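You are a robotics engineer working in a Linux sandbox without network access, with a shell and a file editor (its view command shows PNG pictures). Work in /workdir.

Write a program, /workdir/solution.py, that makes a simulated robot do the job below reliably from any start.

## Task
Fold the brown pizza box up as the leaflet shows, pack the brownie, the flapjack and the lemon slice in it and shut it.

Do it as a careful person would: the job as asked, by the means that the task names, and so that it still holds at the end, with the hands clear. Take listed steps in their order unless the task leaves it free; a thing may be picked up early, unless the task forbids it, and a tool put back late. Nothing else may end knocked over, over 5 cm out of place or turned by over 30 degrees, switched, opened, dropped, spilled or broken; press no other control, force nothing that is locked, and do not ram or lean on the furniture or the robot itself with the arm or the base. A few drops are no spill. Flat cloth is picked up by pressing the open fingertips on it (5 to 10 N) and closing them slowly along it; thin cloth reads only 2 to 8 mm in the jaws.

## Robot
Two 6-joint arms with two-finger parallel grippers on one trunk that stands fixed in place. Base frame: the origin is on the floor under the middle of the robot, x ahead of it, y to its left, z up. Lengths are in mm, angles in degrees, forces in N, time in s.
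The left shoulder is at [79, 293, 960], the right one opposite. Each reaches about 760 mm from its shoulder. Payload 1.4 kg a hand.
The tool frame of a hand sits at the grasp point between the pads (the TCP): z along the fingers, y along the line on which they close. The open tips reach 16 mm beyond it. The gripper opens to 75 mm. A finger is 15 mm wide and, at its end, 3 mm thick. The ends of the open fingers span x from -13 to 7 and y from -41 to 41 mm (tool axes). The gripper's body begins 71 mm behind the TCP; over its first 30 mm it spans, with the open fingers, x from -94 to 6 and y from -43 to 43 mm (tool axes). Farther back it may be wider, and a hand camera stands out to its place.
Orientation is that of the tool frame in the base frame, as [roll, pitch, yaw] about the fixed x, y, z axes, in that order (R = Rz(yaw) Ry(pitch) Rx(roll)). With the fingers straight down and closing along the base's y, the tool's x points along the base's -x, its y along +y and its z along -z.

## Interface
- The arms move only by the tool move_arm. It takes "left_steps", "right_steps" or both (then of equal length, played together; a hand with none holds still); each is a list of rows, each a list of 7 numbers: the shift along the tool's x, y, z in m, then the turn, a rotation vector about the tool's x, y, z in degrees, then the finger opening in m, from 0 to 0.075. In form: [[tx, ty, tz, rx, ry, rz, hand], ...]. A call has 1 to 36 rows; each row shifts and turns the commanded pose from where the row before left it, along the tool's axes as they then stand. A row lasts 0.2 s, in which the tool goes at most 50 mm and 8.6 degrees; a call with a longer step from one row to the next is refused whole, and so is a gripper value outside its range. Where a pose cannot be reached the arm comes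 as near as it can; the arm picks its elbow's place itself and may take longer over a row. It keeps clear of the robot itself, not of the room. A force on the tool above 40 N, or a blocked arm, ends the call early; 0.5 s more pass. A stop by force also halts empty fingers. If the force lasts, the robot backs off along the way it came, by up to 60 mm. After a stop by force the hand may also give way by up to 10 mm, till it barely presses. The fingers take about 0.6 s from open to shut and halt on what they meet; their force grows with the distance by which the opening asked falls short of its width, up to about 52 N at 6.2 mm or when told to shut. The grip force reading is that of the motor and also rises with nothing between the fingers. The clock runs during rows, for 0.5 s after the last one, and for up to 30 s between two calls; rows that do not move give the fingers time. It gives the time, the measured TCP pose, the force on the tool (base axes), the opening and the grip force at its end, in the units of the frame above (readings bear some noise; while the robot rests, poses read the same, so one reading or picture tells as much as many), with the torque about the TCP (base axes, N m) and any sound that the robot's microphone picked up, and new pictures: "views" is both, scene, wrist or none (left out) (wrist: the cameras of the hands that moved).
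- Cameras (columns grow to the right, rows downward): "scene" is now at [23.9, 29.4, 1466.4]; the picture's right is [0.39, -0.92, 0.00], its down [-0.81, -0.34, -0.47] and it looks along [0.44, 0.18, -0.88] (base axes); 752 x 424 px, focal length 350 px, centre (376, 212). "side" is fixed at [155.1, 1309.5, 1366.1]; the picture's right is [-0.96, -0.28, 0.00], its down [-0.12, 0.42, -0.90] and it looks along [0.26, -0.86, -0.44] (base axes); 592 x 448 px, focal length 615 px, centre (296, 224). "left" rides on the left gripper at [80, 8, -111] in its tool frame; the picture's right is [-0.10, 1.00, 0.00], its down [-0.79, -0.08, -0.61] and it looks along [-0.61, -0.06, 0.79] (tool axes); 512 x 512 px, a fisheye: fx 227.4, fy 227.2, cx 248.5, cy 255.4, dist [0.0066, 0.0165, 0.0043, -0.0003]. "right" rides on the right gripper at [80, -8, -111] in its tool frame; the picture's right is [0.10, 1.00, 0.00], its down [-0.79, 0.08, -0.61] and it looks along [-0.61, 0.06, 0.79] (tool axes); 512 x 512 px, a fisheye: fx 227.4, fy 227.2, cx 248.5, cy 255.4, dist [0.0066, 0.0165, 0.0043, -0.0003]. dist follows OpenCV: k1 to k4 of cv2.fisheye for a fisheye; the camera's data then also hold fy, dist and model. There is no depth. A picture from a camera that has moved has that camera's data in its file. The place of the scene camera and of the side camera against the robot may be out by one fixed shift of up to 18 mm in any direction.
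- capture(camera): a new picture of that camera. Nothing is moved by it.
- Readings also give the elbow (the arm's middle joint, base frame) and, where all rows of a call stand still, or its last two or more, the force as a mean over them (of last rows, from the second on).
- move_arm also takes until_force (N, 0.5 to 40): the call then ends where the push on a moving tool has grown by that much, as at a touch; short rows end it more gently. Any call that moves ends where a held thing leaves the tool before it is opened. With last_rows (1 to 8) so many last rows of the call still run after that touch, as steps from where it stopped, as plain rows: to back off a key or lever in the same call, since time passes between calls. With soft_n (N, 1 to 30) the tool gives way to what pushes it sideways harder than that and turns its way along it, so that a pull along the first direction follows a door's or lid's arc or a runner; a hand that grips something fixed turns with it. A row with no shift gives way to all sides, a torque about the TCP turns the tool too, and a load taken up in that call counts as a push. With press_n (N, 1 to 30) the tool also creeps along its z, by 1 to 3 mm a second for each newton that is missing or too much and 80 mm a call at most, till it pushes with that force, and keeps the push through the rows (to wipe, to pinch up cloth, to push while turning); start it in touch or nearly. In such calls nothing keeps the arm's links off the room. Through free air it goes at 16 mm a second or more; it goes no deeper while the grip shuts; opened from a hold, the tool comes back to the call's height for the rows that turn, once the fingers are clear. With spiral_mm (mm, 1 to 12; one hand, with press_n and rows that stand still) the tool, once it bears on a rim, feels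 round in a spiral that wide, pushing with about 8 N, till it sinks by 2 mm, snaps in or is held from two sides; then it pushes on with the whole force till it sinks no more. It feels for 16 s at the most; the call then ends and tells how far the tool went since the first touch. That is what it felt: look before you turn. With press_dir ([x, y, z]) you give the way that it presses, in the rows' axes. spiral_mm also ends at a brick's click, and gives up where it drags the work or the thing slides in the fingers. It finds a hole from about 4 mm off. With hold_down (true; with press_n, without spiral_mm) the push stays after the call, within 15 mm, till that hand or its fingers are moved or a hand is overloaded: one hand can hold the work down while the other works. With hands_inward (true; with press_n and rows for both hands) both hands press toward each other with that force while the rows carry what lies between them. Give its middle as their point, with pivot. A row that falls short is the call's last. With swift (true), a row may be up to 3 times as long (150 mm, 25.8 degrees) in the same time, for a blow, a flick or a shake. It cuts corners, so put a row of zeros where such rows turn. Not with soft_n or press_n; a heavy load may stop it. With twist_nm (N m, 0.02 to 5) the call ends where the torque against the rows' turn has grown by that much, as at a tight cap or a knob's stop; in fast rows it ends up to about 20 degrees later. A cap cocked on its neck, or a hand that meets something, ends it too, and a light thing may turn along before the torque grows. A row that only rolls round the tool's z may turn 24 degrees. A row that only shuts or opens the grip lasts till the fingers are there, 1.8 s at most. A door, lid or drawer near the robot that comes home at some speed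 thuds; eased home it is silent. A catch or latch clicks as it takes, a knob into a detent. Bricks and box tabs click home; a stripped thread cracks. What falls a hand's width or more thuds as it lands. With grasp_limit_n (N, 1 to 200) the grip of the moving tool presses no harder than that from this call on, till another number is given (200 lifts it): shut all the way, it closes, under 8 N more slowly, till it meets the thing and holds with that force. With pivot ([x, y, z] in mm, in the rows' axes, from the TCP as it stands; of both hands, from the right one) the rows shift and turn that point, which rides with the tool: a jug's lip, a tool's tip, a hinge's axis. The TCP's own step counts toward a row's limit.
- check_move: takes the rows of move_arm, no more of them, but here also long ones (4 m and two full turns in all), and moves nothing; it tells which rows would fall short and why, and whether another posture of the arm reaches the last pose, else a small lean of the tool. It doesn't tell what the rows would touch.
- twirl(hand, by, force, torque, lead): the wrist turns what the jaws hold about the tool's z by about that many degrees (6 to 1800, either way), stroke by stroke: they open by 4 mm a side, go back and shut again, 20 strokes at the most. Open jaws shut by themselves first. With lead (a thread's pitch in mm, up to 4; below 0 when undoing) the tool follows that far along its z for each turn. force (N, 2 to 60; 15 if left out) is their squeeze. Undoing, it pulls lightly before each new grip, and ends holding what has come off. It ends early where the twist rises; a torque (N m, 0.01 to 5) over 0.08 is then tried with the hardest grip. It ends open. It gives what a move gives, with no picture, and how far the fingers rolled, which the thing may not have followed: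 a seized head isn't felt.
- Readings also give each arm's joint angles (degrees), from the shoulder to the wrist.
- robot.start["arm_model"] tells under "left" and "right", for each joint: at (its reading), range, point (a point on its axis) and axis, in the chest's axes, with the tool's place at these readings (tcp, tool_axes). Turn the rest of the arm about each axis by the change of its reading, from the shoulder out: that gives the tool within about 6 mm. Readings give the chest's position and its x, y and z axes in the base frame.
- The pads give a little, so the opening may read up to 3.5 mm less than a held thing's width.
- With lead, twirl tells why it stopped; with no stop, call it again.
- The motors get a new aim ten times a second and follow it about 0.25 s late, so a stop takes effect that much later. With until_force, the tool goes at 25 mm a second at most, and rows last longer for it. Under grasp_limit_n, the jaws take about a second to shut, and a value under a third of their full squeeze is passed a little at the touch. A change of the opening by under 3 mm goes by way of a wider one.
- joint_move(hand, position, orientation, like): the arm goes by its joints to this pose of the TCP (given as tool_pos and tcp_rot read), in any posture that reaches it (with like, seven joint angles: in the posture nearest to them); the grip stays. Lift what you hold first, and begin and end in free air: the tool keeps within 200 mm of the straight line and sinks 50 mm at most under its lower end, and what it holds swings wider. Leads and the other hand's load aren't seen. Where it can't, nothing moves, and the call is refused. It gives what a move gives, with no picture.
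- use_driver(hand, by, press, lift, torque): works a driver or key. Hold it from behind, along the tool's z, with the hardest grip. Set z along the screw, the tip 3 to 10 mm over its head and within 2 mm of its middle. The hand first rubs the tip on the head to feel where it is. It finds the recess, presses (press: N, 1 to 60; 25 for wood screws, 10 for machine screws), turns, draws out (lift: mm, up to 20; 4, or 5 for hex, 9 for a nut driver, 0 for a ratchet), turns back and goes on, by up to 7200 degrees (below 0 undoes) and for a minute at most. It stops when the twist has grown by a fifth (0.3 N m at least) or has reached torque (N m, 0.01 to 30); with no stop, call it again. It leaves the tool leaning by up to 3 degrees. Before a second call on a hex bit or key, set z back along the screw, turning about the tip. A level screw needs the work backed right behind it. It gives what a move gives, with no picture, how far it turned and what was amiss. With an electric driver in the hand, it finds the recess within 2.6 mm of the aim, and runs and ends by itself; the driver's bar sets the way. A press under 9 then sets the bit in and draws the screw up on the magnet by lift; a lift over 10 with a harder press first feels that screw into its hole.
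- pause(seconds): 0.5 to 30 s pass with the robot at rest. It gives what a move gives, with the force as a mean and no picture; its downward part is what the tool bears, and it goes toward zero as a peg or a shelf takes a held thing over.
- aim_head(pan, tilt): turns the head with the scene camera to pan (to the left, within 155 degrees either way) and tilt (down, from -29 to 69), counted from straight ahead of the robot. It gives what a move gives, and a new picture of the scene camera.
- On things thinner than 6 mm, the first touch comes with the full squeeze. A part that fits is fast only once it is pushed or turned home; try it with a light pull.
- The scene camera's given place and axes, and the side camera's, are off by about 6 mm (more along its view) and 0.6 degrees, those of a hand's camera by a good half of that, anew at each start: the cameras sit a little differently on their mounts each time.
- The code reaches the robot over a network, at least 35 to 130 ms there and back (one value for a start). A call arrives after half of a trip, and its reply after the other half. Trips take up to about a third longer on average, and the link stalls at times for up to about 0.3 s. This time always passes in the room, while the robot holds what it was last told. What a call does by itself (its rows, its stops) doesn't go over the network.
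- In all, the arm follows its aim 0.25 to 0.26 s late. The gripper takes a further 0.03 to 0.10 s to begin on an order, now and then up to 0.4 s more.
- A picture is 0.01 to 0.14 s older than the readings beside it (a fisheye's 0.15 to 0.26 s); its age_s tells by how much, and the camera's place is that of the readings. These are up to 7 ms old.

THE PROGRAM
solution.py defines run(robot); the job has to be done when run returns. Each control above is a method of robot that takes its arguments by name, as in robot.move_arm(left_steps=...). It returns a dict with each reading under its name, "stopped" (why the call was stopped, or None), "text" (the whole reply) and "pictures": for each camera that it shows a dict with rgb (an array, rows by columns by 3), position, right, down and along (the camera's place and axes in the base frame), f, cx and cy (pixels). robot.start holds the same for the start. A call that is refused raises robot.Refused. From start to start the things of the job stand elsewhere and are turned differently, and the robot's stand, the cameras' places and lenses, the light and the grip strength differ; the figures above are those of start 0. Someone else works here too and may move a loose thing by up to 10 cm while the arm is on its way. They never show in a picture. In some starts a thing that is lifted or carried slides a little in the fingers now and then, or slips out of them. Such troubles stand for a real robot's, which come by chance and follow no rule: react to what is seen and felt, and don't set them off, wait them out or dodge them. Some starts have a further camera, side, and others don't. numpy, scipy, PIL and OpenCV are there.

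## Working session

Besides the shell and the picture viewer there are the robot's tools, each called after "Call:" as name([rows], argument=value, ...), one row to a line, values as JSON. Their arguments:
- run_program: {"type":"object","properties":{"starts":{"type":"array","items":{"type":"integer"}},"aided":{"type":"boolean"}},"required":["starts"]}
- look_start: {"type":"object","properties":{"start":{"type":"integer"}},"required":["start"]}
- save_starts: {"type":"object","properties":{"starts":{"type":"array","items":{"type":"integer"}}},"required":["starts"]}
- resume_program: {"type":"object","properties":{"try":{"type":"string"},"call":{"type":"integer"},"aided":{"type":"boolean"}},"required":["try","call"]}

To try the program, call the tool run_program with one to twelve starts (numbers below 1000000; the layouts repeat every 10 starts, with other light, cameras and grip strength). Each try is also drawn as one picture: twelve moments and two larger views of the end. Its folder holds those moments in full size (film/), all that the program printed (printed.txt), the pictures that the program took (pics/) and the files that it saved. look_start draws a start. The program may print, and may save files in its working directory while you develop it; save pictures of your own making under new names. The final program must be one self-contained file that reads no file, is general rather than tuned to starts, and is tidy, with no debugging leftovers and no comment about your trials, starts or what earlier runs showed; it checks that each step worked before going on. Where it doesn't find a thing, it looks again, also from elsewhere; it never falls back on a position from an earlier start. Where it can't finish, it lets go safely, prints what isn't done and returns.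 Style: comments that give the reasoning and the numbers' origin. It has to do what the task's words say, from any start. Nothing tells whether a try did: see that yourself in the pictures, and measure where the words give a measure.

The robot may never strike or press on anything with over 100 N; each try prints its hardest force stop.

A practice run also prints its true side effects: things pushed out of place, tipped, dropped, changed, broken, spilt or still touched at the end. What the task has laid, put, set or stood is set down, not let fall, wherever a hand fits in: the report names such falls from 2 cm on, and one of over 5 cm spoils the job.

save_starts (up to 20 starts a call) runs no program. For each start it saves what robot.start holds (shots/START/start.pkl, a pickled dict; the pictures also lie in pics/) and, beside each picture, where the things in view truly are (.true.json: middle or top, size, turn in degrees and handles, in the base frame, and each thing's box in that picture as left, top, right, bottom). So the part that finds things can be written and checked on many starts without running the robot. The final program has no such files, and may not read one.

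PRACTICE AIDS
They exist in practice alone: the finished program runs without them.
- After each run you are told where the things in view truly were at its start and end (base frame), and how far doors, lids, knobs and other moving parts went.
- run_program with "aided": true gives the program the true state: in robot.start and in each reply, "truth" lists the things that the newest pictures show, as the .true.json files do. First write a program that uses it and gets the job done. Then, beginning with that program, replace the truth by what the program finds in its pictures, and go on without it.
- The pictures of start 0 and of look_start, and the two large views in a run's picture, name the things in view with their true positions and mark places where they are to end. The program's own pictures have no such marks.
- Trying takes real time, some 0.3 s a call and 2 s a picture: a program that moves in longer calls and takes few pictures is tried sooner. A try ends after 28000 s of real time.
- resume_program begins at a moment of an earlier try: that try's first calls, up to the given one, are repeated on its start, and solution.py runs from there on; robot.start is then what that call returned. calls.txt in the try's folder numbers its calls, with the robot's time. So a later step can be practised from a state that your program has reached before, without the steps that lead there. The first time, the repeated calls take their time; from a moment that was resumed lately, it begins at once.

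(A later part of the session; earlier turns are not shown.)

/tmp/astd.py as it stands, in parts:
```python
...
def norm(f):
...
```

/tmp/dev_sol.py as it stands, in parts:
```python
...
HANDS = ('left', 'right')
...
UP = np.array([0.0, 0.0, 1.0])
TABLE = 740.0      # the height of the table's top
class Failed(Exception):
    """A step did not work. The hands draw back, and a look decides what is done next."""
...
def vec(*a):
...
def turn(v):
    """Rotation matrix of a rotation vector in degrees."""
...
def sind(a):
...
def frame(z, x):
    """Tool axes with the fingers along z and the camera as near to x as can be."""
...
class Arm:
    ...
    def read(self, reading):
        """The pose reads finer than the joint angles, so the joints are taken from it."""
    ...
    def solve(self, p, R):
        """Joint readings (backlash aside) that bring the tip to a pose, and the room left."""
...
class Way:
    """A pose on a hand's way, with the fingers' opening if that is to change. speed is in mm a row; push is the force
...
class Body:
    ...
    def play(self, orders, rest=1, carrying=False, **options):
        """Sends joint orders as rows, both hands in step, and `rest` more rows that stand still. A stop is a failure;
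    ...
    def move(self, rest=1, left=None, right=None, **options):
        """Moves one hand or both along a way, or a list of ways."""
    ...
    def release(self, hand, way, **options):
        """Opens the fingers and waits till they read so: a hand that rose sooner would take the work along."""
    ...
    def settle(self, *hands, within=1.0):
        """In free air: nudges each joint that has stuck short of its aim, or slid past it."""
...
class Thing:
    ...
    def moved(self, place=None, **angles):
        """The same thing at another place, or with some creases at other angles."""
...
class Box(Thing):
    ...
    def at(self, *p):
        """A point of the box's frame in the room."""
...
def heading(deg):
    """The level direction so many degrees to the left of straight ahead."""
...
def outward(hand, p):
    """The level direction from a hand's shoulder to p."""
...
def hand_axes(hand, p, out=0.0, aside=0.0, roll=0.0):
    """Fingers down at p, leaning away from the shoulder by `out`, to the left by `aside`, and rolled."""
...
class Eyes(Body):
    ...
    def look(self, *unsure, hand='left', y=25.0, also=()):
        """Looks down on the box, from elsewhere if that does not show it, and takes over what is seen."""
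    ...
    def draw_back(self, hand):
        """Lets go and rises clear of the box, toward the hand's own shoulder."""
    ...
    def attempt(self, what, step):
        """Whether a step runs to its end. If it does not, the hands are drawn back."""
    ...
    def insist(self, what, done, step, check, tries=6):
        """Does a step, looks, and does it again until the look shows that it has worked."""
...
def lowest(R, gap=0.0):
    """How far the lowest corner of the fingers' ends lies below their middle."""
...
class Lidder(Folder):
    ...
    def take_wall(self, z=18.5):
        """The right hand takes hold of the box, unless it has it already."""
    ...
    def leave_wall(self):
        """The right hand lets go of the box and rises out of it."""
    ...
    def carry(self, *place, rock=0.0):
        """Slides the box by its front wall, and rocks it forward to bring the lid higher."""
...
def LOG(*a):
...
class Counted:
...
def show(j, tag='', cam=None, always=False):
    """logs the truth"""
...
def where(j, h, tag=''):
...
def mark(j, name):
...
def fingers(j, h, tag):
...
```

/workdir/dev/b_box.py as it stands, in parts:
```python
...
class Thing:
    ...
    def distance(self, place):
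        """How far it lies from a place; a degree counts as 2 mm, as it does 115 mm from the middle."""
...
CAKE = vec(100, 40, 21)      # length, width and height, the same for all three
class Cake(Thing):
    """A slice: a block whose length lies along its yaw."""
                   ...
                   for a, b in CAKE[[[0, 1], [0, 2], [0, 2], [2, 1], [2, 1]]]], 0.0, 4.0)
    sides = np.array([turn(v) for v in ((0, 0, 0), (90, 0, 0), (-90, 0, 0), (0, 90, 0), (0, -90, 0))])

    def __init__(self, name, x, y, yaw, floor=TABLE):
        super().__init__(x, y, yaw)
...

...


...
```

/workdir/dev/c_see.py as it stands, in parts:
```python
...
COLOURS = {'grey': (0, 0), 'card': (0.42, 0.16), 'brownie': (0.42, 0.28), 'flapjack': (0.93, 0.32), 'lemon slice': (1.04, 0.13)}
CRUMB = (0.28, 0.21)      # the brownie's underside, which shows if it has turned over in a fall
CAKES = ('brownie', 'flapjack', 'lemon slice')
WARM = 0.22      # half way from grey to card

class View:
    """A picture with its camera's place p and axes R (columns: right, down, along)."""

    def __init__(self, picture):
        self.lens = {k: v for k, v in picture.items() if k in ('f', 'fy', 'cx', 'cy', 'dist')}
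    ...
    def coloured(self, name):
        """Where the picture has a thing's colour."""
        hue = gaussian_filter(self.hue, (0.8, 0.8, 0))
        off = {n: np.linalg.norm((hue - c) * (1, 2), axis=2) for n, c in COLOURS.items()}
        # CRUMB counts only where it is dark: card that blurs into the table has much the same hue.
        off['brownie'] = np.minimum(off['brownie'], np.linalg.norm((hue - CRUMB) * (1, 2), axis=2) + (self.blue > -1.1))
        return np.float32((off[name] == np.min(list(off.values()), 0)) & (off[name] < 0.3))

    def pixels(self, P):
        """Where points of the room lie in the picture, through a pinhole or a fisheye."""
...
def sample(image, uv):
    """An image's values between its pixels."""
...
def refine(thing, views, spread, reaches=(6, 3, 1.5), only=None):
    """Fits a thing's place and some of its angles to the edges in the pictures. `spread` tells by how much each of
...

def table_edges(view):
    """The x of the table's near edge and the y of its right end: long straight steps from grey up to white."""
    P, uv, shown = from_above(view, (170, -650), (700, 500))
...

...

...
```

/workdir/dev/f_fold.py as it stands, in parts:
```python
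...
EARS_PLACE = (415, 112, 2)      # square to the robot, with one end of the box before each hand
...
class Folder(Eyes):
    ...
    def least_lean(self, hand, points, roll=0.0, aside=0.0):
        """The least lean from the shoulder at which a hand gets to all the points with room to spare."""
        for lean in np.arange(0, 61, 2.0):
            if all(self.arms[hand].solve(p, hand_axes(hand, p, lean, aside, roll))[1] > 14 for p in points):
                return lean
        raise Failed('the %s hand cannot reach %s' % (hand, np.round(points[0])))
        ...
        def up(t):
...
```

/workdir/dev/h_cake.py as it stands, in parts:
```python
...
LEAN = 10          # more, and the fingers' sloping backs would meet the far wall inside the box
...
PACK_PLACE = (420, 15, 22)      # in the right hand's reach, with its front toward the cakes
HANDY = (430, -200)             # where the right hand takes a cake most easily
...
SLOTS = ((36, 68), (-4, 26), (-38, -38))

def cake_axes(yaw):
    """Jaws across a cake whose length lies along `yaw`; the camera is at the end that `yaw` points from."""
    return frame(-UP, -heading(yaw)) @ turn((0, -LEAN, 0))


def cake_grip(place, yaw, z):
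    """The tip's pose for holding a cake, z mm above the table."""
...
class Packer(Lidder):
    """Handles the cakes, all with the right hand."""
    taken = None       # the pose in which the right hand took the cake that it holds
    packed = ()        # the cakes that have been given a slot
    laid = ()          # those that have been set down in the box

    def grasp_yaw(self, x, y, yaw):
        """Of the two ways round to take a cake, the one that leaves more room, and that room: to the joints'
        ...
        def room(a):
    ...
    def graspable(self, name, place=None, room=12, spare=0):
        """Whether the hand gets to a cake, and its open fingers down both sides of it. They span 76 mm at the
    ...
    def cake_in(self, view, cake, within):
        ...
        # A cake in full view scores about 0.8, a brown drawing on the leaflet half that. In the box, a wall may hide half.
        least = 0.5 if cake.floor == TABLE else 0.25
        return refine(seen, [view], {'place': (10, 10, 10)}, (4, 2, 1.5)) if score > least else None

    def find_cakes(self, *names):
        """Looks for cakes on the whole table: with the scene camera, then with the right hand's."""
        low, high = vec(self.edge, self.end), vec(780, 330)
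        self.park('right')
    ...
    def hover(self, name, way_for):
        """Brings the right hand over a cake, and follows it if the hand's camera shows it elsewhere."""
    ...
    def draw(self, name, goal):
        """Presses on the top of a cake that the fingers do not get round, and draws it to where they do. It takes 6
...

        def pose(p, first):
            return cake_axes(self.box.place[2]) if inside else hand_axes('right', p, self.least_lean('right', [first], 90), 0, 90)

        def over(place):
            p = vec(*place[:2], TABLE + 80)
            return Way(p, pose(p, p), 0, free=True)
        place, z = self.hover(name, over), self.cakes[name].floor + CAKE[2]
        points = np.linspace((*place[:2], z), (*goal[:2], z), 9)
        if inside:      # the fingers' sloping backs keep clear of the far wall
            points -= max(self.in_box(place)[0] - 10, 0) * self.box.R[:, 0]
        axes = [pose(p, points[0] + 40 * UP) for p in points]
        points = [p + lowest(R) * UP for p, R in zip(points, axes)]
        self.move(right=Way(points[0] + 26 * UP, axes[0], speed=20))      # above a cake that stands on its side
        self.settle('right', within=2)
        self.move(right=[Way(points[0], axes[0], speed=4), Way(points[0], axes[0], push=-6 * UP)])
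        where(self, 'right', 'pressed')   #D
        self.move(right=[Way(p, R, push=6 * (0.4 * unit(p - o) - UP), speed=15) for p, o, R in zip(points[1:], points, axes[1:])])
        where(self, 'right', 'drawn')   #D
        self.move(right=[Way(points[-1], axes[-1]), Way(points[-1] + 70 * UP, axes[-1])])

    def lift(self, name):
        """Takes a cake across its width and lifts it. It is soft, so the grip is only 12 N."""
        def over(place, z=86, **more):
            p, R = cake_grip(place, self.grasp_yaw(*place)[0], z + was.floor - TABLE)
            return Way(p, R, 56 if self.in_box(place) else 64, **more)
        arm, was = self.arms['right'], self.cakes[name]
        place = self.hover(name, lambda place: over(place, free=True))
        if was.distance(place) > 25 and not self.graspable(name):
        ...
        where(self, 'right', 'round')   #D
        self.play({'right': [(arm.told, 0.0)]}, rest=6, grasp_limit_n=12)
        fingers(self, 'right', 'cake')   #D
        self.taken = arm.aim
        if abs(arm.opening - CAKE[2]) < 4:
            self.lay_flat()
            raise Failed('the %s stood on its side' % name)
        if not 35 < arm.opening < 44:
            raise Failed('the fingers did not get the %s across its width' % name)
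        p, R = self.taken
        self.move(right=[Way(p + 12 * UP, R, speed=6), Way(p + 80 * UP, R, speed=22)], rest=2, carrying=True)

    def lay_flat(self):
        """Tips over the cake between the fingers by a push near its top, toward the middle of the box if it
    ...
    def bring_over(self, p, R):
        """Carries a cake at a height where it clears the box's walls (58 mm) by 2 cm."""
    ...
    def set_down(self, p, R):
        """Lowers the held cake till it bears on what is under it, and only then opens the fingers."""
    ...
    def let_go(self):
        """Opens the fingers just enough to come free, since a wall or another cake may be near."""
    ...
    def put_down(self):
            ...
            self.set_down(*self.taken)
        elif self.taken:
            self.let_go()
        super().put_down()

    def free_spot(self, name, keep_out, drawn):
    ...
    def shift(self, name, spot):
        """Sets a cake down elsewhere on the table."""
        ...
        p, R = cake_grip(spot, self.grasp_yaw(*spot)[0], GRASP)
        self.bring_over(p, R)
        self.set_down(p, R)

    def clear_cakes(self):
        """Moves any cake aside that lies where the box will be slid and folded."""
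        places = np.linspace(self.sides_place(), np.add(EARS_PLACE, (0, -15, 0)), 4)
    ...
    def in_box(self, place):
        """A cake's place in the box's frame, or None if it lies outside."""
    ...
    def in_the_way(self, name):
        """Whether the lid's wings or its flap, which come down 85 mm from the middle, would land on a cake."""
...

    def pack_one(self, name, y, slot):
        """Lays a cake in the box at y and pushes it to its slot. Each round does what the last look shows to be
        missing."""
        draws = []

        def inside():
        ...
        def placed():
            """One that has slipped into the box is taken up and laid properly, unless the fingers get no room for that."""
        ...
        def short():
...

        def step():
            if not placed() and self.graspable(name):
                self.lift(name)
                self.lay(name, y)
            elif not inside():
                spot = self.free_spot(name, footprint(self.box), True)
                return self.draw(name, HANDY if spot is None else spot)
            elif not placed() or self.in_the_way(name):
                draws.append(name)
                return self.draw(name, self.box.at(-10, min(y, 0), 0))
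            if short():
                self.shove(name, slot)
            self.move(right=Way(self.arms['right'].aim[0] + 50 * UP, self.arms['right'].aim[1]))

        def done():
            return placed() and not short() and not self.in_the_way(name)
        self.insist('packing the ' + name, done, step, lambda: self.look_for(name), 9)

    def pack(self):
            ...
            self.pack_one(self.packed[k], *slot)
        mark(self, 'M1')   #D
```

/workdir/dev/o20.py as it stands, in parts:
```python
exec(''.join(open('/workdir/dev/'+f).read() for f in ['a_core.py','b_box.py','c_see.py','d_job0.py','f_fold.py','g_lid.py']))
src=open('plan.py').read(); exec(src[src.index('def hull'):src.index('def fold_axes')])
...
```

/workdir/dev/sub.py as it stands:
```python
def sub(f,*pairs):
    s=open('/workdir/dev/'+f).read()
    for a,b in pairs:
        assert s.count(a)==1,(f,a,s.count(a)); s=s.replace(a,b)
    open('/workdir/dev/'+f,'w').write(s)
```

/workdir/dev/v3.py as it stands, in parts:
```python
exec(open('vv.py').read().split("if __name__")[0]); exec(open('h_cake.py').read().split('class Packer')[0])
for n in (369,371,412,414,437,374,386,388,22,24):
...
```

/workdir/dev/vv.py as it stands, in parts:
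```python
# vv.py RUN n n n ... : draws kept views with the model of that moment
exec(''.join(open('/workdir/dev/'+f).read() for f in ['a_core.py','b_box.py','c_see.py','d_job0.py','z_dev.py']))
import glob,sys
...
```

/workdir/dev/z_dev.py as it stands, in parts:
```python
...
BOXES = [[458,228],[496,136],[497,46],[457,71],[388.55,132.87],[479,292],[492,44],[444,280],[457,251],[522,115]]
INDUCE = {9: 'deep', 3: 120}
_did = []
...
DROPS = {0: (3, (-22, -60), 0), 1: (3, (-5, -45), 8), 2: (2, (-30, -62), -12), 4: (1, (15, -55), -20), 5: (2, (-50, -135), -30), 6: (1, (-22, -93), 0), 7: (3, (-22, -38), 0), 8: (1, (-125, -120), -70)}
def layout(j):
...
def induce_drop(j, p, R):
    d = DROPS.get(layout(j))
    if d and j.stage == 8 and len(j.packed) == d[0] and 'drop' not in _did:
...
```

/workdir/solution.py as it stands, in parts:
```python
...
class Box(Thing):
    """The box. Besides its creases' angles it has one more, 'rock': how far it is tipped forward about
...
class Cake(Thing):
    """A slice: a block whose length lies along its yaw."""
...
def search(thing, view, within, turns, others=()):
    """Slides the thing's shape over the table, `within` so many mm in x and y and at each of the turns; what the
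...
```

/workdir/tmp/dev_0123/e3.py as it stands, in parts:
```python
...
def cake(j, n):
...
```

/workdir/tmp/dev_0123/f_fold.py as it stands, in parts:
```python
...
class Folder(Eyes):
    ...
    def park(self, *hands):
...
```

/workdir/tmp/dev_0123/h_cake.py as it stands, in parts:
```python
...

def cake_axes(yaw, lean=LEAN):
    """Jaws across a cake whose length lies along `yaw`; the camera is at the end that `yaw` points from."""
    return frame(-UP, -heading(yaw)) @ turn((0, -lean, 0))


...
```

```bash
cd /workdir/dev; PYTHONPATH=.:$PYTHONPATH python3 - <<'E'
from sub import sub
sub('c_see.py',
("""CRUMB = (0.28, 0.21)      # the brownie's underside, which shows if it has turned over in a fall
""","""# These show if a cake has turned over in a fall. The flapjack is the same all through.
UNDERSIDES = {'brownie': (0.28, 0.21), 'lemon slice': (0.69, 0.19)}
"""),
("""

class View:
""",'''

def unlike(hue, colour):
    """How far a hue is from a colour. Red over green varies half as much as warmth, so it counts twice."""
    return np.linalg.norm((hue - colour) * (1, 2), axis=-1)


class View:
'''),
("""        off = {n: np.linalg.norm((hue - c) * (1, 2), axis=2) for n, c in COLOURS.items()}
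        # CRUMB counts only where it is dark: card that blurs into the table has much the same hue.
        off['brownie'] = np.minimum(off['brownie'], np.linalg.norm((hue - CRUMB) * (1, 2), axis=2) + (self.blue > -1.1))
""","""        off = {n: unlike(hue, c) for n, c in COLOURS.items()}
        # Card that blurs into the table has the hue of the brownie's underside, but is lighter;
        # card in the shade has that of the lemon slice's, but is darker.
        for n, card in (('brownie', self.blue > -1.1), ('lemon slice', self.blue < -1.3)):
            off[n] = np.minimum(off[n], unlike(hue, UNDERSIDES[n]) + card)
"""),
('''def table_edges(view):
''','''def shows_underside(cake, view):
    """Whether a cake's upper face is clearly nearer in colour to its underside than to its top."""
    face = np.stack(np.meshgrid(np.arange(-40, 41, 5), np.arange(-12, 13, 4), CAKE[2]), -1).reshape(-1, 3)
    uv = view.pixels(vec(*cake.place[:2], cake.floor) + face @ turn(UP * cake.place[2]).T)
    own = sample(view.coloured(cake.name), uv) + 1e-6      # a wall may hide part of it
    hue = vec(*(np.average(sample(view.hue[..., k], uv), weights=own) for k in (0, 1)))
    return cake.name in UNDERSIDES and unlike(hue, UNDERSIDES[cake.name]) < 0.8 * unlike(hue, COLOURS[cake.name])


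def table_edges(view):
'''))
sub('b_box.py',
("""    sides = np.array([turn(v) for v in ((0, 0, 0), (90, 0, 0), (-90, 0, 0), (0, 90, 0), (0, -90, 0))])
""","""    sides = np.array([turn(v) for v in ((0, 0, 0), (90, 0, 0), (-90, 0, 0), (0, 90, 0), (0, -90, 0))])
    underside = False      # whether that seemed to be up when it was last seen
"""))
sub('f_fold.py',
('''        """The least lean from the shoulder at which a hand gets to all the points with room to spare."""
        for lean in np.arange(0, 61, 2.0):
            if all(self.arms[hand].solve(p, hand_axes(hand, p, lean, aside, roll))[1] > 14 for p in points):
''','''        """The least lean from the shoulder at which a hand gets to all the points with room to spare. Beyond
        66 degrees the gripper's body would graze the table, so the last steps make do with less room."""
        for lean in np.arange(0, 67, 2.0):
            if all(self.arms[hand].solve(p, hand_axes(hand, p, lean, aside, roll))[1] > min(14, 70 - lean) for p in points):
'''))
sub('h_cake.py',
('''def cake_axes(yaw):
    """Jaws across a cake whose length lies along `yaw`; the camera is at the end that `yaw` points from."""
    return frame(-UP, -heading(yaw)) @ turn((0, -LEAN, 0))
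''','''def cake_axes(yaw, lean=LEAN):
    """Jaws across a cake whose length lies along `yaw`; the camera is at the end that `yaw` points from."""
    return frame(-UP, -heading(yaw)) @ turn((0, -lean, 0))
'''),
("""    taken = None       # the pose in which the right hand took the cake that it holds
""","""    held = None        # the cake that the right hand took last
    taken = None       # while it has that one, the pose in which it can be set down again
"""),
("""    laid = ()          # those that have been set down in the box
""","""    laid = ()          # those that have been set down in the box
    fallen = ()        # those that have slipped out of the fingers
"""),
("""        least = 0.5 if cake.floor == TABLE else 0.25
        return refine(seen, [view], {'place': (10, 10, 10)}, (4, 2, 1.5)) if score > least else None
""","""        if score < (0.5 if cake.floor == TABLE else 0.25):
            return None
        seen = refine(seen, [view], {'place': (10, 10, 10)}, (4, 2, 1.5))
        seen.underside = shows_underside(seen, view)
        if seen.underside: LOG('   underside', cake.name)   #D
        return seen
"""),
("vec(780, 330)","vec(820, 330)"),
('''        def pose(p, first):
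            return cake_axes(self.box.place[2]) if inside else hand_axes('right', p, self.least_lean('right', [first], 90), 0, 90)

        def over(place):
            p = vec(*place[:2], TABLE + 80)
            return Way(p, pose(p, p), 0, free=True)
        place, z = self.hover(name, over), self.cakes[name].floor + CAKE[2]
        points = np.linspace((*place[:2], z), (*goal[:2], z), 9)
''','''        def pose(p, first):
            """The hand keeps the lean that it begins with. Of one over 46 degrees it gives up what it can
            on the way, since its camera would hang as low as the box's walls."""
            if inside:
                return cake_axes(self.box.place[2])
            lean = min(self.least_lean('right', [first], 90), max(46, self.least_lean('right', [p, p + 26 * UP], 90)))
            return hand_axes('right', p, lean, 0, 90)

        def nearer(place):
            """At the end of the arm's reach, 700 mm from its first axis, a cake is pressed toward its nearer end."""
            p, along = vec(*place[:2], 0), heading(place[2])
            return -30 * (along @ outward('right', p)) * along * (np.linalg.norm(p - (60, -300, 0)) > 700)

        def over(place):
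            p = vec(*place[:2], TABLE + 80) + nearer(place)
            return Way(p, pose(p, p), 0, free=True)
        place, z = self.hover(name, over), self.cakes[name].floor + CAKE[2]
        points = np.linspace((*place[:2], z), (*goal[:2], z), 9) + nearer(place)
'''),
('''    def lift(self, name):
        """Takes a cake across its width and lifts it. It is soft, so the grip is only 12 N."""
''','''    def grip(self, name):
        """Shuts the fingers across a cake's width. It is soft, so the grip is only 12 N."""
        arm = self.arms['right']
        self.play({'right': [(arm.told, 0.0)]}, rest=6, grasp_limit_n=12)
        fingers(self, 'right', 'cake')   #D
        self.held, self.taken = name, arm.aim
        if abs(arm.opening - CAKE[2]) < 4:
            self.lay_flat()
            raise Failed('the %s stood on its side' % name)
        if not 35 < arm.opening < 44:
            raise Failed('the fingers did not get the %s across its width' % name)

    def lift(self, name):
        """Takes a cake from above and lifts it."""
'''),
("""        arm, was = self.arms['right'], self.cakes[name]
""","""        was = self.cakes[name]
"""),
("""        self.play({'right': [(arm.told, 0.0)]}, rest=6, grasp_limit_n=12)
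        fingers(self, 'right', 'cake')   #D
        self.taken = arm.aim
        if abs(arm.opening - CAKE[2]) < 4:
            self.lay_flat()
            raise Failed('the %s stood on its side' % name)
        if not 35 < arm.opening < 44:
            raise Failed('the fingers did not get the %s across its width' % name)
        p, R = self.taken
""","""        self.grip(name)
        p, R = self.taken
"""),
("""        elif self.taken:
            self.let_go()
""","""        elif self.taken:
            self.fallen += (self.held,)
            self.let_go()
"""),
('''    def pack_one(self, name, y, slot):
''','''    def bring_box(self, *place):
        """Slides the open box to a place."""
        def step():
            self.take_wall()
            self.carry(*place)
            self.leave_wall()
            self.park(*HANDS)
        self.insist('sliding the open box', lambda: self.box.distance(place) < 30, step, lambda: self.look(hand='right'))

    def overturned(self, name):
        """The brownie's two faces differ little, so only a cake that has fallen is taken to be upside down."""
        return name in self.fallen and self.cakes[name].underside

    def turn_over(self, name):
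        """Gives a cake two quarter turns about the line of the jaws. Between them it stands on its end while the
        open hand leans back. At 35 degrees to a flat cake and 55 to a standing one, the gripper's body and the
        camera keep 2 cm above the table."""
        def way(z, lean, **more):
            R = cake_axes(yaw, lean)
            return Way(vec(*place[:2], TABLE + z) + 3 * R[:, 2], R, **more)      # 3 mm past the cake's middle
        place = self.hover(name, lambda at: Way(*cake_grip(at, self.grasp_yaw(*at)[0], 86), 72, free=True))
        yaw, flat, standing = self.grasp_yaw(*place)[0], CAKE[2] / 2, CAKE[0] / 2
        self.move(right=way(40, 35, speed=12))
        for z, lean, then in ((flat, 35, standing), (standing, 55, flat)):
            self.move(right=way(z, lean, speed=6))
            self.settle('right', within=1.5)
            where(self, 'right', 'round')   #D
            self.grip(name)
            show(self, 'gripped', 'scene', True); show(self, 'gripped', 'right', True)   #D
            if z == standing:      # should the turn be cut short, it is not to be left on its end
                self.taken = way(flat, -35).p, cake_axes(yaw, -35)
            self.move(right=[way(standing + 14, lean, speed=6), way(standing + 14, lean - 90, speed=10)], carrying=True)
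            self.settle('right', within=2)
            self.move(right=[way(then + 6, lean - 90, speed=8), way(then, lean - 90, speed=2),
                             way(then, lean - 90, push=-2 * UP)], rest=2, carrying=True)
            where(self, 'right', 'stood')   #D
            show(self, 'stood', 'scene', True); LOG(self.robot.truth.get(name))   #D
            self.taken = None
            self.release('right', way(then, lean - 90, gap=72), grasp_limit_n=200)
            show(self, 'released', 'scene', True); LOG(self.robot.truth.get(name))   #D
        self.move(right=[way(40, -35, speed=12), way(86, LEAN)])

    def set_right(self, name):
        """Turns a cake the right way up. The hand needs 19 cm to either side for that, so the box makes way."""
        spot = vec(HANDY[0], max(self.end + 62, -240), 100)

        def step():
            if not self.graspable(name):
                self.draw(name, HANDY)
            elif np.linalg.norm((self.cakes[name].place - spot)[:2]) > 15 or abs(sind(self.cakes[name].place[2] - spot[2])) > 0.2:
                self.shift(name, spot)
            else:
                self.turn_over(name)
        self.bring_box(*EARS_PLACE)
        self.insist('turning the %s over' % name, lambda: not self.overturned(name), step, lambda: self.find_cakes(name))
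        self.bring_box(*PACK_PLACE)

    def pack_one(self, name, y, slot):
'''),
('''        missing."""
        draws = []
''','''        missing. One that has turned over in a fall is left on the table, or put back where it came from."""
        draws, homes = [], []
'''),
("""            if not placed() and self.graspable(name):
                self.lift(name)
""","""            if not placed() and self.graspable(name):
                if self.overturned(name):
                    return self.shift(name, homes[0])
                homes.append(self.cakes[name].place)
                self.lift(name)
"""),
("""        def done():
            return placed() and not short() and not self.in_the_way(name)
""","""        def done():
            return placed() and not short() and not self.in_the_way(name) if inside() else self.overturned(name)
"""),
('''        def step():
            self.take_wall()
            self.carry(*PACK_PLACE)
            self.leave_wall()
            self.park(*HANDS)
        self.insist('bringing the box to the cakes', lambda: self.box.distance(PACK_PLACE) < 30, step,
                    lambda: self.look(hand='right'))
        self.find_cakes(*(n for n in CAKES if n not in self.packed))
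        mark(self, 'M')   #D
        for k, slot in enumerate(SLOTS):
            if k == len(self.packed):      # the nearest goes first, which makes room for drawing the far ones in
                self.packed += (min((n for n in CAKES if n not in self.packed),
                                    key=lambda n: (not self.graspable(n), np.hypot(*(self.cakes[n].place[:2] - HANDY)))),)
            self.pack_one(self.packed[k], *slot)
''','''        def rank(name):
            """The nearest goes first, which makes room for drawing the far ones in, and for turning one over."""
            return self.overturned(name), not self.graspable(name), np.hypot(*(self.cakes[name].place[:2] - HANDY))
        self.bring_box(*PACK_PLACE)
        self.find_cakes(*(n for n in CAKES if n not in self.packed))
        mark(self, 'M')   #D
        for _ in range(8):      # three cakes, and a few second goes
            name = min((n for n in CAKES if n not in self.packed), key=rank)
            induce_turn(self, name)   #D
            if self.overturned(name):
                self.set_right(name)
            self.packed += (name,)
            self.pack_one(name, *SLOTS[len(self.packed) - 1])
            if not self.in_box(self.cakes[name].place):
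                self.packed = self.packed[:-1]
            if len(self.packed) == len(CAKES):
                mark(self, 'M1')   #D
                return
        raise Failed('the %s keeps falling' % name)
'''),
("""        mark(self, 'M1')   #D
""" if False else "__none__","__none__") if False else ('"""Handles the cakes, all with the right hand."""','"""Handles the cakes, all with the right hand."""'))
E
tail -30 h_cake.py
```

```text
            if short():
                self.shove(name, slot)
            self.move(right=Way(self.arms['right'].aim[0] + 50 * UP, self.arms['right'].aim[1]))

        def done():
            return placed() and not short() and not self.in_the_way(name) if inside() else self.overturned(name)
        self.insist('packing the ' + name, done, step, lambda: self.look_for(name), 9)

    def pack(self):
        """Brings the open box near the cakes, and packs them one by one."""
        def rank(name):
            """The nearest goes first, which makes room for drawing the far ones in, and for turning one over."""
            return self.overturned(name), not self.graspable(name), np.hypot(*(self.cakes[name].place[:2] - HANDY))
        self.bring_box(*PACK_PLACE)
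        self.find_cakes(*(n for n in CAKES if n not in self.packed))
        mark(self, 'M')   #D
        for _ in range(8):      # three cakes, and a few second goes
            name = min((n for n in CAKES if n not in self.packed), key=rank)
            induce_turn(self, name)   #D
            if self.overturned(name):
                self.set_right(name)
            self.packed += (name,)
            self.pack_one(name, *SLOTS[len(self.packed) - 1])
            if not self.in_box(self.cakes[name].place):
                self.packed = self.packed[:-1]
            if len(self.packed) == len(CAKES):
                mark(self, 'M1')   #D
                return
        raise Failed('the %s keeps falling' % name)
        mark(self, 'M1')   #D
```

```bash
cd /workdir/dev; PYTHONPATH=.:$PYTHONPATH python3 - <<'E'
from sub import sub
sub('h_cake.py',
("""        raise Failed('the %s keeps falling' % name)
        mark(self, 'M1')   #D""","""        raise Failed('the %s keeps falling' % name)"""),
("""        self.bring_over(p, R)
        self.set_down(p, R)

    def clear_cakes""","""        self.bring_over(p, R)
        self.set_down(p, R)
        self.draw_back('right')

    def clear_cakes"""),
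('''        """Turns a cake the right way up. The hand needs 19 cm to either side for that, so the box makes way."""
''','''        """Turns a cake the right way up. The hand needs 19 cm to either side for that, so the box makes way.
        If it does not work, the cake is packed as it lies."""
'''),
("""        def step():
            if not self.graspable(name):
                self.draw(name, HANDY)
            elif np.linalg.norm((self.cakes[name].place - spot)[:2]) > 15 or abs(sind(self.cakes[name].place[2] - spot[2])) > 0.2:
                self.shift(name, spot)
            else:
                self.turn_over(name)
        self.bring_box(*EARS_PLACE)
        self.insist('turning the %s over' % name, lambda: not self.overturned(name), step, lambda: self.find_cakes(name))
        self.bring_box(*PACK_PLACE)
""","""        def step():
            x, y, yaw = self.cakes[name].place - spot
            if not self.graspable(name):
                self.draw(name, HANDY)
            elif np.hypot(x, y) > 20 or abs(sind(yaw)) > 0.2:
                self.shift(name, spot)
            else:
                self.turn_over(name)

        def goes():
            self.insist('turning it', lambda: not self.overturned(name), step, lambda: self.find_cakes(name), 5)
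        self.bring_box(*EARS_PLACE)
        if not self.attempt('the %s lies upside down' % name, goes):
            self.fallen = ()
        self.bring_box(*PACK_PLACE)
"""))
s=open('z_dev.py').read()
s=s.replace("INDUCE = {9: 'deep', 3: 120}","INDUCE = {}")
import re
s=re.sub(r"DROPS = \{.*\}\n","DROPS = {}\n",s)
s+='''
TURNS = {0: 'flip', 2: 'flipdrop', 3: 'fake', 4: 'flip', 6: 'flipdrop', 7: 'fake', 8: 'flip', 9: 'far'}
def induce_turn(j, name):
    global shows_underside
    if not hasattr(j, 'lay_no'): j.lay_no = layout(j)
    how = TURNS.get(j.lay_no)
    if not how or 'turn' in _did: return
    if how == 'fake' and name != 'flapjack':
        _did.append('turn'); LOG('!! FAKE', name)
        real = shows_underside
        lay = j.lay
        def drop(n, y):
            global shows_underside
            j.lay = lay; del j.__dict__['lay']
            shows_underside = lambda c, v: real(c, v) != (c.name == name)
            j.fallen += (name,)
            raise Failed('FAKE fall')
        j.lay = drop
    if len(j.packed) < 2: return
    if how == 'far':
        _did.append('turn')
        place = j.hover(name, lambda at: Way((*at[:2], TABLE + 80), hand_axes('right', vec(*at[:2], 0), 62, 0, 90), 0, free=True))
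        p = vec(*place[:2], TABLE + 21); e = outward('right', p); R = hand_axes('right', p, 66, 0, 90); p = p + lowest(R) * UP
        q = p + e * (738 - np.linalg.norm(p[:2] - (60, -300)))
        def go():
            j.move(right=[Way(p + 26 * UP, R, speed=20), Way(p, R, speed=4), Way(p, R, push=-6 * UP), Way(q, R, push=6 * (0.4 * e - UP), speed=10), Way(q, R), Way(q + 70 * UP, R)])
        j.attempt('pushing far', go); j.find_cakes(name); LOG('!! FAR', j.cakes[name].place)
    if how.startswith('flip'):
        _did.append('turn')
        spot = vec(HANDY[0], max(j.end + 62, -240), 100)
        j.bring_box(*EARS_PLACE)
        for _ in range(4):
            if j.graspable(name): break
            j.attempt('draw', lambda: j.draw(name, HANDY)); j.find_cakes(name)
        j.attempt('shift', lambda: j.shift(name, spot)); j.find_cakes(name)
        mark(j, 'T')
        j.attempt('flip', lambda: j.turn_over(name)); j.find_cakes(name)
        LOG('!! FLIPPED', j.robot.truth[name], j.cakes[name].underside)
        j.bring_box(*PACK_PLACE)
        if how == 'flip': j.fallen += (name,)
        else: DROPS[j.lay_no] = (3, (-22, -42), 4)
'''
s=s.replace("d = DROPS.get(layout(j))","d = DROPS.get(getattr(j, 'lay_no', None))")
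open('z_dev.py','w').write(s)
E
cat dry; ls
```

```text
#!/usr/bin/env python3
# dry [layouts]: runs solution.py against a robot that is always where it was aimed, with perfect eyes
import sys,os,pickle,json,traceback; sys.path.insert(0,'/workdir'); os.chdir('/workdir/tmp')
import solution as S, numpy as np
S.RESUME=None
for n in ('keep','versus','gauge','mark','where','fingers','show','induce','induced'): setattr(S,n,lambda *a,**k:None)
def LOG(*a):
    if a and isinstance(a[0],str) and (a[0].startswith('!!') or 'Error' in a[0] or 'Failed' in a[0]): print(*a)
S.LOG=LOG
G=dict(S.__dict__); src=open('/workdir/dev/plan.py').read(); exec(src[src.index('def hull'):src.index('def fold_axes')]+src[src.index('def plate'):src.index('def path_balls')],G)
EDGE=[295,332,295,247,243,292,285,238,285,290]; END=[-360,-365,-464,-465,-360,-262,-415,-320,-350,-368]
def here(): return ' '.join([f'{f.name}:{f.lineno}' for f in traceback.extract_stack() if 'solution' in f.filename and f.name not in('move','orders','step','<dictcomp>','<lambda>','insist')][-2:])
def fs(): return {f.name for f in traceback.extract_stack()}
low={}; cur={}
def note(k,v,*more):
    if v<low.get(k,(99,))[0]: low[k]=(round(v),'L%d'%cur['L'],*more)
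def call(self,name,**a):
    self.robot.n+=1
    for h,arm in self.arms.items():
        arm.q=arm.aim_q+S.PLAY*arm.way; arm.opening=arm.gap
        if arm.gap==0: arm.opening=40 if fs()&{'lift','set_down','bring_over','lay'} else 0 if 'press_roll' in fs() else 8 if h=='right' and fs()&{'grip_wall','roll_over','lock_roll','carry'} else 2
    self.heard+=' click' if 'press_roll' in here() else ''
    return {**cur['st'],'stopped':None}
S.Body.call=call
o=S.Arm.order
def order(self,p,R,push):
    r=self.solve(p,R)[1]
    if r<12: note((self.hand,here()),r,p.round(),self.solve(p,R)[0].round())
    out=o(self,p,R,push)
    P,A,tcp,ax=S.links(self.hand,self.aim_q); J=np.c_[np.cross(A,(tcp-P)/1000),A]
    f=np.linalg.norm(np.linalg.solve(J,self.way*S.vec(.5,1.4,1.3,1,.9,.7)*S.STIFF+J@push)[:3])
    if f>PH: note(('phantom',self.hand,here()),-f,p.round(),self.aim_q.round())
    H=G['hull'](self.gap); z=(p+H[:,:3]@R.T)[:,2]-H[:,3]-S.TABLE
    k=np.argmin(np.where(H[:,2]<-40,z,99))
    if z[k]<25: note(('table',self.hand,here()),z[k],H[k],p.round())
    return out
PH=float(os.environ.get('PH',33))
S.Arm.order=order
op=S.Body.play
def play(self,orders,*a,**k):
    for i in range(0,max(len(o) for o in orders.values()),2):
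        B={}
        for h,arm in self.arms.items():
            q,g=orders[h][min(i,len(orders[h])-1)] if h in orders else (arm.told,arm.gap)
            _,_,p,R=S.links(h,q); B[h]=G['balls'](h,p+R@S.TIP,R,g)[0]
        for tag,v,lim in (('apart',G['apart'](B['left'],B['right']),42),('plate',min(G['plate'](b[:27]) for b in B.values()),36)):
            if v<lim: note((tag,here()),v,'row',i)
    return op(self,orders,*a,**k)
S.Body.play=play
E=S.Eyes
class V:
    def coloured(s,n): return None
    def pixels(s,P): return P
S.sample=lambda im,P: 1.*(np.arange(len(P))<29)
E.hand_view=E.scene_view=lambda *a:V()
E.seen_in=lambda s,v:s.box
def survey(self,postures):
    self.park(*S.HANDS); self.box=self.box or S.Box(*cur['T']['brown pizza box']); self.edge,self.end=EDGE[cur['L']],END[cur['L']]
    for hand,s in S.SIDE.items():
        for x,y,z,out,aside,roll in postures: self.move(**{hand:self.look_way(hand,self.box.at(0,0,z)+(x,s*y,0),out,s*aside,s*roll)})
        p,R=self.arms[hand].aim; self.move(**{hand:[S.Way(p+40*S.UP,R),self.park_way(hand)]})
E.survey=survey
def fit_box(self,views,unsure=(),**k):
    for n in unsure:
        if n=='front': pass
        if 'ear' in n: self.box.angles[n]=88
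    self.box.sure=1; return self.box
E.fit_box=fit_box
S.Folder.bears=lambda *a:True
def cake_in(self,view,cake,*a,**k): 
    c=cake.moved(cur['T'][cake.name]); return c
S.Packer.cake_in=cake_in
for fn in ('draw','lift','let_go','shove'):
    def wrap(fn=fn,f=getattr(S.Packer,fn)):
        def g(self,*a,**k):
            if fn=='let_go': p,R=self.arms['right'].aim; cur['T'][cur['held']]=S.vec(p[0]-12*R[0,0],p[1]-12*R[1,0],np.degrees(np.arctan2(R[1,0],R[0,0]))%180); cur['moves']+=' %s>%d,%d'%(cur['held'][0],p[0],p[1])
            r=f(self,*a,**k)
            if fn=='draw': cur['T'][a[0]][:2]=a[1][:2]; cur['moves']+=' %s~%d,%d'%(a[0][0],*a[1][:2])
            if fn=='shove': cur['T'][a[0]][:2]=self.box.at(-8,a[1],0)[:2]
            if fn=='lift': cur['held']=a[0]
            return r
        setattr(S.Packer,fn,g)
    wrap()
BOX=[[458,228,-3.8],[496,136,1.7],[497,46,16.7],[457,71,22.4],[388.55,132.87,-11.05],[479,292,21],[492,44,18],[444,280,12],[457,251,-16.4],[522,115,9.3]]
for L in map(int,sys.argv[1:] or range(10)):
    T={}
    for k in (L,L+10):
        for f in ('scene','right','left'): T.update({t['name']:S.vec(*t['centre'][:2],t['yaw']) for t in json.load(open(f'/workdir/shots/{k}/pics/000_{f}.true.json'))['things'] if t['name'] in S.CAKES})
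    T['brown pizza box']=BOX[L]
    cur.update(L=L,T=T,moves='',st=pickle.load(open(f'/workdir/shots/{L}/start.pkl','rb')))
    class Rb: start=cur['st']; Refused=KeyError
    S.run(Rb()); print(L,cur['moves'],flush=True)
for k,v in low.items(): print(*k,*v)
a_core.py
b_box.py
base0.py
c_see.py
d_job0.py
doc.py
dry
e.py
e2.py
e3.py
f_fold.py
g0.py
g_lid.py
geo.py
h_cake.py
i_run.py
kin.py
kin0.py
o1.py
o10.py
o11.py
o12.py
o13.py
o14.py
o15.py
o16.py
o17.py
o18.py
o19.py
o2.py
o20.py
o21.py
o3.py
o4.py
o5.py
o6.py
o7.py
o8.py
o9.py
plan.py
q_.py
sub.py
t1.py
t2.py
t3.py
t4.py
t5.py
t6.py
tr.py
util.py
v0.py
v1.py
v10.py
v11.py
v12.py
v2.py
v3.py
v4.py
v5.py
v6.py
v7.py
v8.py
v9.py
vv.py
vw
w1.py
w2.py
w3.py
z_dev.py
```

```bash
cd /workdir/dev; python3 - <<'E'
s=open('dry').read()
s=s.replace("{'lift','set_down','bring_over','lay'}","{'lift','set_down','bring_over','lay','turn_over'}")
s=s.replace("c=cake.moved(cur['T'][cake.name]); return c","c=cake.moved(cur['T'][cake.name]); c.underside=cake.name in cur['U']; return c")
s=s.replace("for fn in ('draw','lift','let_go','shove'):","for fn in ('draw','lift','let_go','shove','turn_over'):")
s=s.replace("            if fn=='lift': cur['held']=a[0]\n","            if fn=='lift': cur['held']=a[0]\n            if fn=='turn_over': cur['U']^={a[0]}; cur['moves']+=' TURN'\n")
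s=s.replace("cur.update(L=L,","S.layout=lambda j: cur['L']; S._did.clear(); S.TURNS.update({1:'flip',5:'flip',3:'flip',7:'flip'})\n    if L==1: T['lemon slice']=S.vec(800,-200,18)\n    if L==0: T['lemon slice']=S.vec(780,-170,100)\n    cur.update(U=set(),L=L,")
s=s.replace("S.LOG=LOG\n","S.LOG=LOG\nS.Counted.truth=property(lambda s:{n:0 for n in S.CAKES},lambda s,v:None)\n")
open('dry2','w').write(s)
E
chmod +x dry2; ../mkall; cp ../solution.py /tmp/dev_sol.py; time ./dry2 2>&1 | cut -c1-220; ../mkfinal
```

```text
flip: the right hand cannot reach [ 430. -242.  788.]
!! flip the right hand cannot reach [ 430. -242.  788.]
!! FLIPPED 0 False
The box is folded, packed and shut.
0  f>330,-272 b>391,42 f>406,5 l~430,-200 l>427,-228 l>419,-26
flip: the right hand cannot reach [ 430. -242.  788.]
!! flip the right hand cannot reach [ 430. -242.  788.]
!! FLIPPED 0 False
The box is folded, packed and shut.
1  b>391,42 f>406,5 l~430,-200 l>427,-228 l>419,-26
flip: the right hand cannot reach [ 430. -242.  788.]
!! flip the right hand cannot reach [ 430. -242.  788.]
!! FLIPPED 0 False
packing the lemon slice: INDUCED drop (3, (-22, -42), 4)
!! packing the lemon slice INDUCED drop (3, (-22, -42), 4)
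The box is folded, packed and shut.
2  f>391,42 b>406,5 l~430,-200 l>427,-228 l>415,-32 l>419,-26
flip: the right hand cannot reach [ 430. -242.  788.]
!! flip the right hand cannot reach [ 430. -242.  788.]
!! FLIPPED 0 False
The box is folded, packed and shut.
3  f>391,42 l>406,5 b~430,-200 b>427,-228 b>419,-26
flip: the right hand cannot reach [ 430. -242.  788.]
!! flip the right hand cannot reach [ 430. -242.  788.]
!! FLIPPED 0 False
The box is folded, packed and shut.
4  f>391,42 b>406,5 l~430,-200 l>427,-228 l>419,-26
!! FLIPPED 0 True
The box is folded, packed and shut.
5  f>345,-230 l~527,-180 f>391,42 l>406,5 b>432,-211 TURN TURN b>419,-26
flip: the right hand cannot reach [ 430. -242.  788.]
!! flip the right hand cannot reach [ 430. -242.  788.]
!! FLIPPED 0 False
packing the lemon slice: INDUCED drop (3, (-22, -42), 4)
!! packing the lemon slice INDUCED drop (3, (-22, -42), 4)
The box is folded, packed and shut.
6  b>391,42 f>406,5 l~430,-200 l>427,-228 l>415,-32 l>419,-26
flip: the right hand cannot reach [ 430. -242.  788.]
!! flip the right hand cannot reach [ 430. -242.  788.]
!! FLIPPED 0 False
The box is folded, packed and shut.
7  b>273,-242 l>343,-242 l>391,42 b>406,5 f~430,-200 f>427,-228 f>419,-26
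flip: the right hand cannot reach [ 430. -242.  788.]
!! flip the right hand cannot reach [ 430. -242.  788.]
!! FLIPPED 0 False
The box is folded, packed and shut.
8  f~480,-170 f>320,-192 b>391,42 f>406,5 l~430,-200 l>427,-228 l>419,-26
!! FAR [ 704. -135.  -87.]
The box is folded, packed and shut.
9  b>325,-242 b>391,42 f~525,-170 f>406,5 l~525,-200 l>419,-26
right attempt:1083 get_ready:999 6 L8 [392. 120. 891.] [ 55.  52.  47.  62. 110.  47.]
phantom right attempt:1083 get_ready:999 -40 L0 [397. 103. 891.] [ 54.  52.  46.  65. 110.  48.]
apart attempt:1083 push_ear:1343 32 L9 row 20
apart attempt:1083 push_ear:1346 39 L9 row 0
left bend:1727 pinch:1398 7 L9 [477. 387. 997.] [-27.  37.  55.  81.  48. -27.]
left fold_wing:1751 bend:1735 9 L0 [ 249.   97. 1026.] [47.  1. 89. 79. 90.  2.]
right draw:2019 hover:1988 11 L0 [ 780. -170.  820.] [ 6. 74. 52. -8. 86. 88.]
right attempt:1083 draw:2025 10 L0 [ 780. -170.  790.] [  6.  78.  51. -10.  86.  88.]
phantom right attempt:1083 draw:2025 -33 L0 [ 780. -170.  790.] [  6.  78.  51. -10.  86.  88.]
right attempt:1083 draw:2027 8 L0 [ 780. -170.  764.] [  6.  82.  48. -12.  86.  88.]
phantom right attempt:1083 draw:2027 -37 L0 [ 780. -170.  764.] [  6.  82.  48. -12.  86.  88.]
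right attempt:1083 draw:2029 12 L0 [ 765. -171.  764.] [ 6. 78. 53. -8. 86. 88.]
table right attempt:1083 turn_over:2249 14 L0 [-92.  15. -72.   0.] [ 430. -237.  788.]
table right turn_over:2254 release:297 14 L0 [-92.  15. -72.   0.] [ 430. -237.  788.]
table right attempt:1083 turn_over:2240 22 L8 [-92. -51. -72.   0.] [ 430. -238.  788.]
right attempt:1083 turn_over:2240 0 L8 [ 430. -242.  788.] [ 27.  47.  91.  65. 141. 118.]
right withdraw:1075 draw_back:1067 8 L8 [ 411. -243.  889.] [-17.  47.  85.  80.  42.  48.]
right get_ready:996 park:915 8 L6 [ 236. -486.  990.] [-41.   3.  95.  80.  91. -34.]
plate attempt:1083 slide:1174 32 L4 row 8
right attempt:1083 place_blank:1310 12 L4 [372. 159. 901.] [ 64.  50.  53.  54. 102. -57.]
right attempt:1083 turn_over:2247 6 L5 [ 430. -198.  793.] [  -3.   45.   93.   59.   37. -112.]
right attempt:1083 turn_over:2249 11 L5 [ 430. -203.  790.] [ 38.  68.  69.  77. 136. -47.]
right turn_over:2254 release:297 11 L5 [ 430. -203.  788.] [ 38.  68.  69.  77. 136. -47.]
table right attempt:1083 turn_over:2256 24 L5 [-92. -51. -72.   0.] [ 430. -202.  758.]
left get_ready:996 park:915 5 L9 [290. 117. 996.] [33. 12. 84. 83. 89. 36.]
table right attempt:1083 go:2512 20 L9 [  6. -42. -85.   0.] [ 775. -117.  764.]
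phantom right attempt:1083 go:2512 -43 L9 [ 775. -117.  764.] [ 10.  84.  47. -18.  86.  88.]
right attempt:1083 go:2512 7 L9 [ 775. -117.  764.] [ 10.  84.  47. -18.  86.  88.]
2284 solution.py
181:        q = q + self.way * (PLAY + np.where(self.way > 0, self.drag[1], self.drag[0]))
630:        fitting = (inner > WARM) & np.where(self.clear[:, None], inner - outer > 0.15, outer > WARM)
real	0m52.388s
user	0m51.697s
sys	0m0.229s
```

```bash
cd /workdir; cat > /tmp/cs.py <<'E'
import sys, glob, pickle, importlib.util, numpy as np, cv2, re, os, json
def load(f,n):
    spec=importlib.util.spec_from_file_location(n,f); S=importlib.util.module_from_spec(spec); spec.loader.exec_module(S); S.LOG=lambda *a:None; return S
S=load('/workdir/solution.py','S'); O=load('/workdir/solution_084.py','O')
from multiprocessing import Pool
def view(M,f):
    cam,p,R,pic,box,cakes,truth,g=pickle.load(open(f,'rb'))
    pic['rgb']=cv2.imdecode(pic['rgb'],1)
    v=M.View(pic); v.p,v.R=p,R
    b=M.Box(*box[2]['place']); b.angles.update(box[2]['angles'])
    return v,b,truth,cam
def one(d):
    out=[]; seen=set()
    for line in open(d+'/log.txt'):
        m=re.match(r'V (\d+) (hover|found|inside|low) (brownie|flapjack|lemon slice) \[(.*?)\]',line)
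        if not m: continue
        f=d+'/view_%03d.pkl'%int(m[1])
        if not os.path.exists(f): continue
        x,y,yaw=map(float,m[4].split())
        v,b,truth,cam=view(S,f)
        c=S.Cake(m[3],x,y,yaw,740+2.9*(m[2]=='inside'))
        out.append(('under',d[5:],m[1],m[2],m[3],bool(S.shows_underside(c,v)),(truth.get(m[3]) or {}).get('tilt')))
        if m[1] in seen or m[2] not in('inside','found') or int(m[1])<250: continue
        seen.add(m[1])
        vo,bo,_,_=view(O,f)
        for n in ('lemon slice','flapjack'):
            r=[]
            for M,vv,bb in ((O,vo,bo),(S,v,b)):
                if m[2]=='inside': c,s=M.search(M.Cake(n,*bb.place,742.9),vv,M.vec(76,76),np.arange(-90,90,10))
                else: c,s=M.search(M.Cake(n,550,-30,0),vv,M.vec(270,360),np.arange(-90,90,20),[bb])
                r.append((round(float(s),2),c.place.round()))
            out.append(('score',d[5:],m[1],m[2],n,*r))
    return out
if __name__=='__main__':
    ds=[d for d in sorted(glob.glob('runs/078_*')+glob.glob('runs/081_*')) if os.path.exists(d+'/log.txt')]
    with Pool(2) as p: R=sum(p.map(one,ds),[])
    U=[r for r in R if r[0]=='under']
    print(len(U),'judged'); [print(r) for r in U if r[5]!=((r[6] or 0)>120)]
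    print('true flips seen',sum(r[5] and (r[6] or 0)>120 for r in U))
    C=[r for r in R if r[0]=='score']; print(len(C))
    for r in C:
        if abs(r[5][0]-r[6][0])>0.06: print(r[1:])
    def pic(f):
        j=json.load(open(f+'.json')); j['rgb']=cv2.imread(f+'.png')[...,::-1]; return j
    for n in ('457_scene','459_right','461_right','463_right','437_scene'):
        v=S.View(pic('runs/085_start86895/pics/'+n))
        for name in S.CAKES:
            c,s=S.search(S.Cake(name,550,-30,0),v,S.vec(270,360),np.arange(-90,90,10),[S.Box(420,15,22)] if 0 else [])
            print(n,name,round(float(s),2),c.place.round(),S.shows_underside(c,v))
E
time python3 /tmp/cs.py
```

```text
466 judged
true flips seen 10
164
('078_start67', '447', 'found', 'lemon slice', (0.11, array([511., -30.,  30.])), (0.23, array([733., 168., -50.])))
('081_start75', '516', 'found', 'lemon slice', (0.11, array([544., -12., -70.])), (0.41, array([805., 264.,  30.])))
('081_start75', '530', 'found', 'lemon slice', (0.11, array([547.,  -9., -70.])), (0.18, array([802., 276.,  10.])))
457_scene brownie 0.65 [ 397. -141.    0.] False
457_scene flapjack 0.78 [ 352. -228.    0.] False
457_scene lemon slice 0.83 [ 472. -207.  -10.] True
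459_right brownie 0.59 [ 418. -141.    0.] False
459_right flapjack 0.5 [ 349. -237.    0.] False
459_right lemon slice 0.62 [ 484. -213.  -10.] True
461_right brownie 0.49 [496. 168.  40.] False
461_right flapjack 0.12 [805.  84.  50.] False
461_right lemon slice 0.6 [ 481. -201.  -20.] True
463_right brownie 0.68 [ 409. -135.    0.] False
463_right flapjack 0.12 [712.  75.  30.] False
463_right lemon slice 0.82 [ 472. -204.  -20.] True
437_scene brownie 0.73 [ 406. -150.    0.] False
437_scene flapjack 0.85 [ 352. -228.    0.] False
437_scene lemon slice 0.79 [ 460. -225.    0.] False
real	1m28.156s
user	2m29.243s
sys	0m7.014s
```

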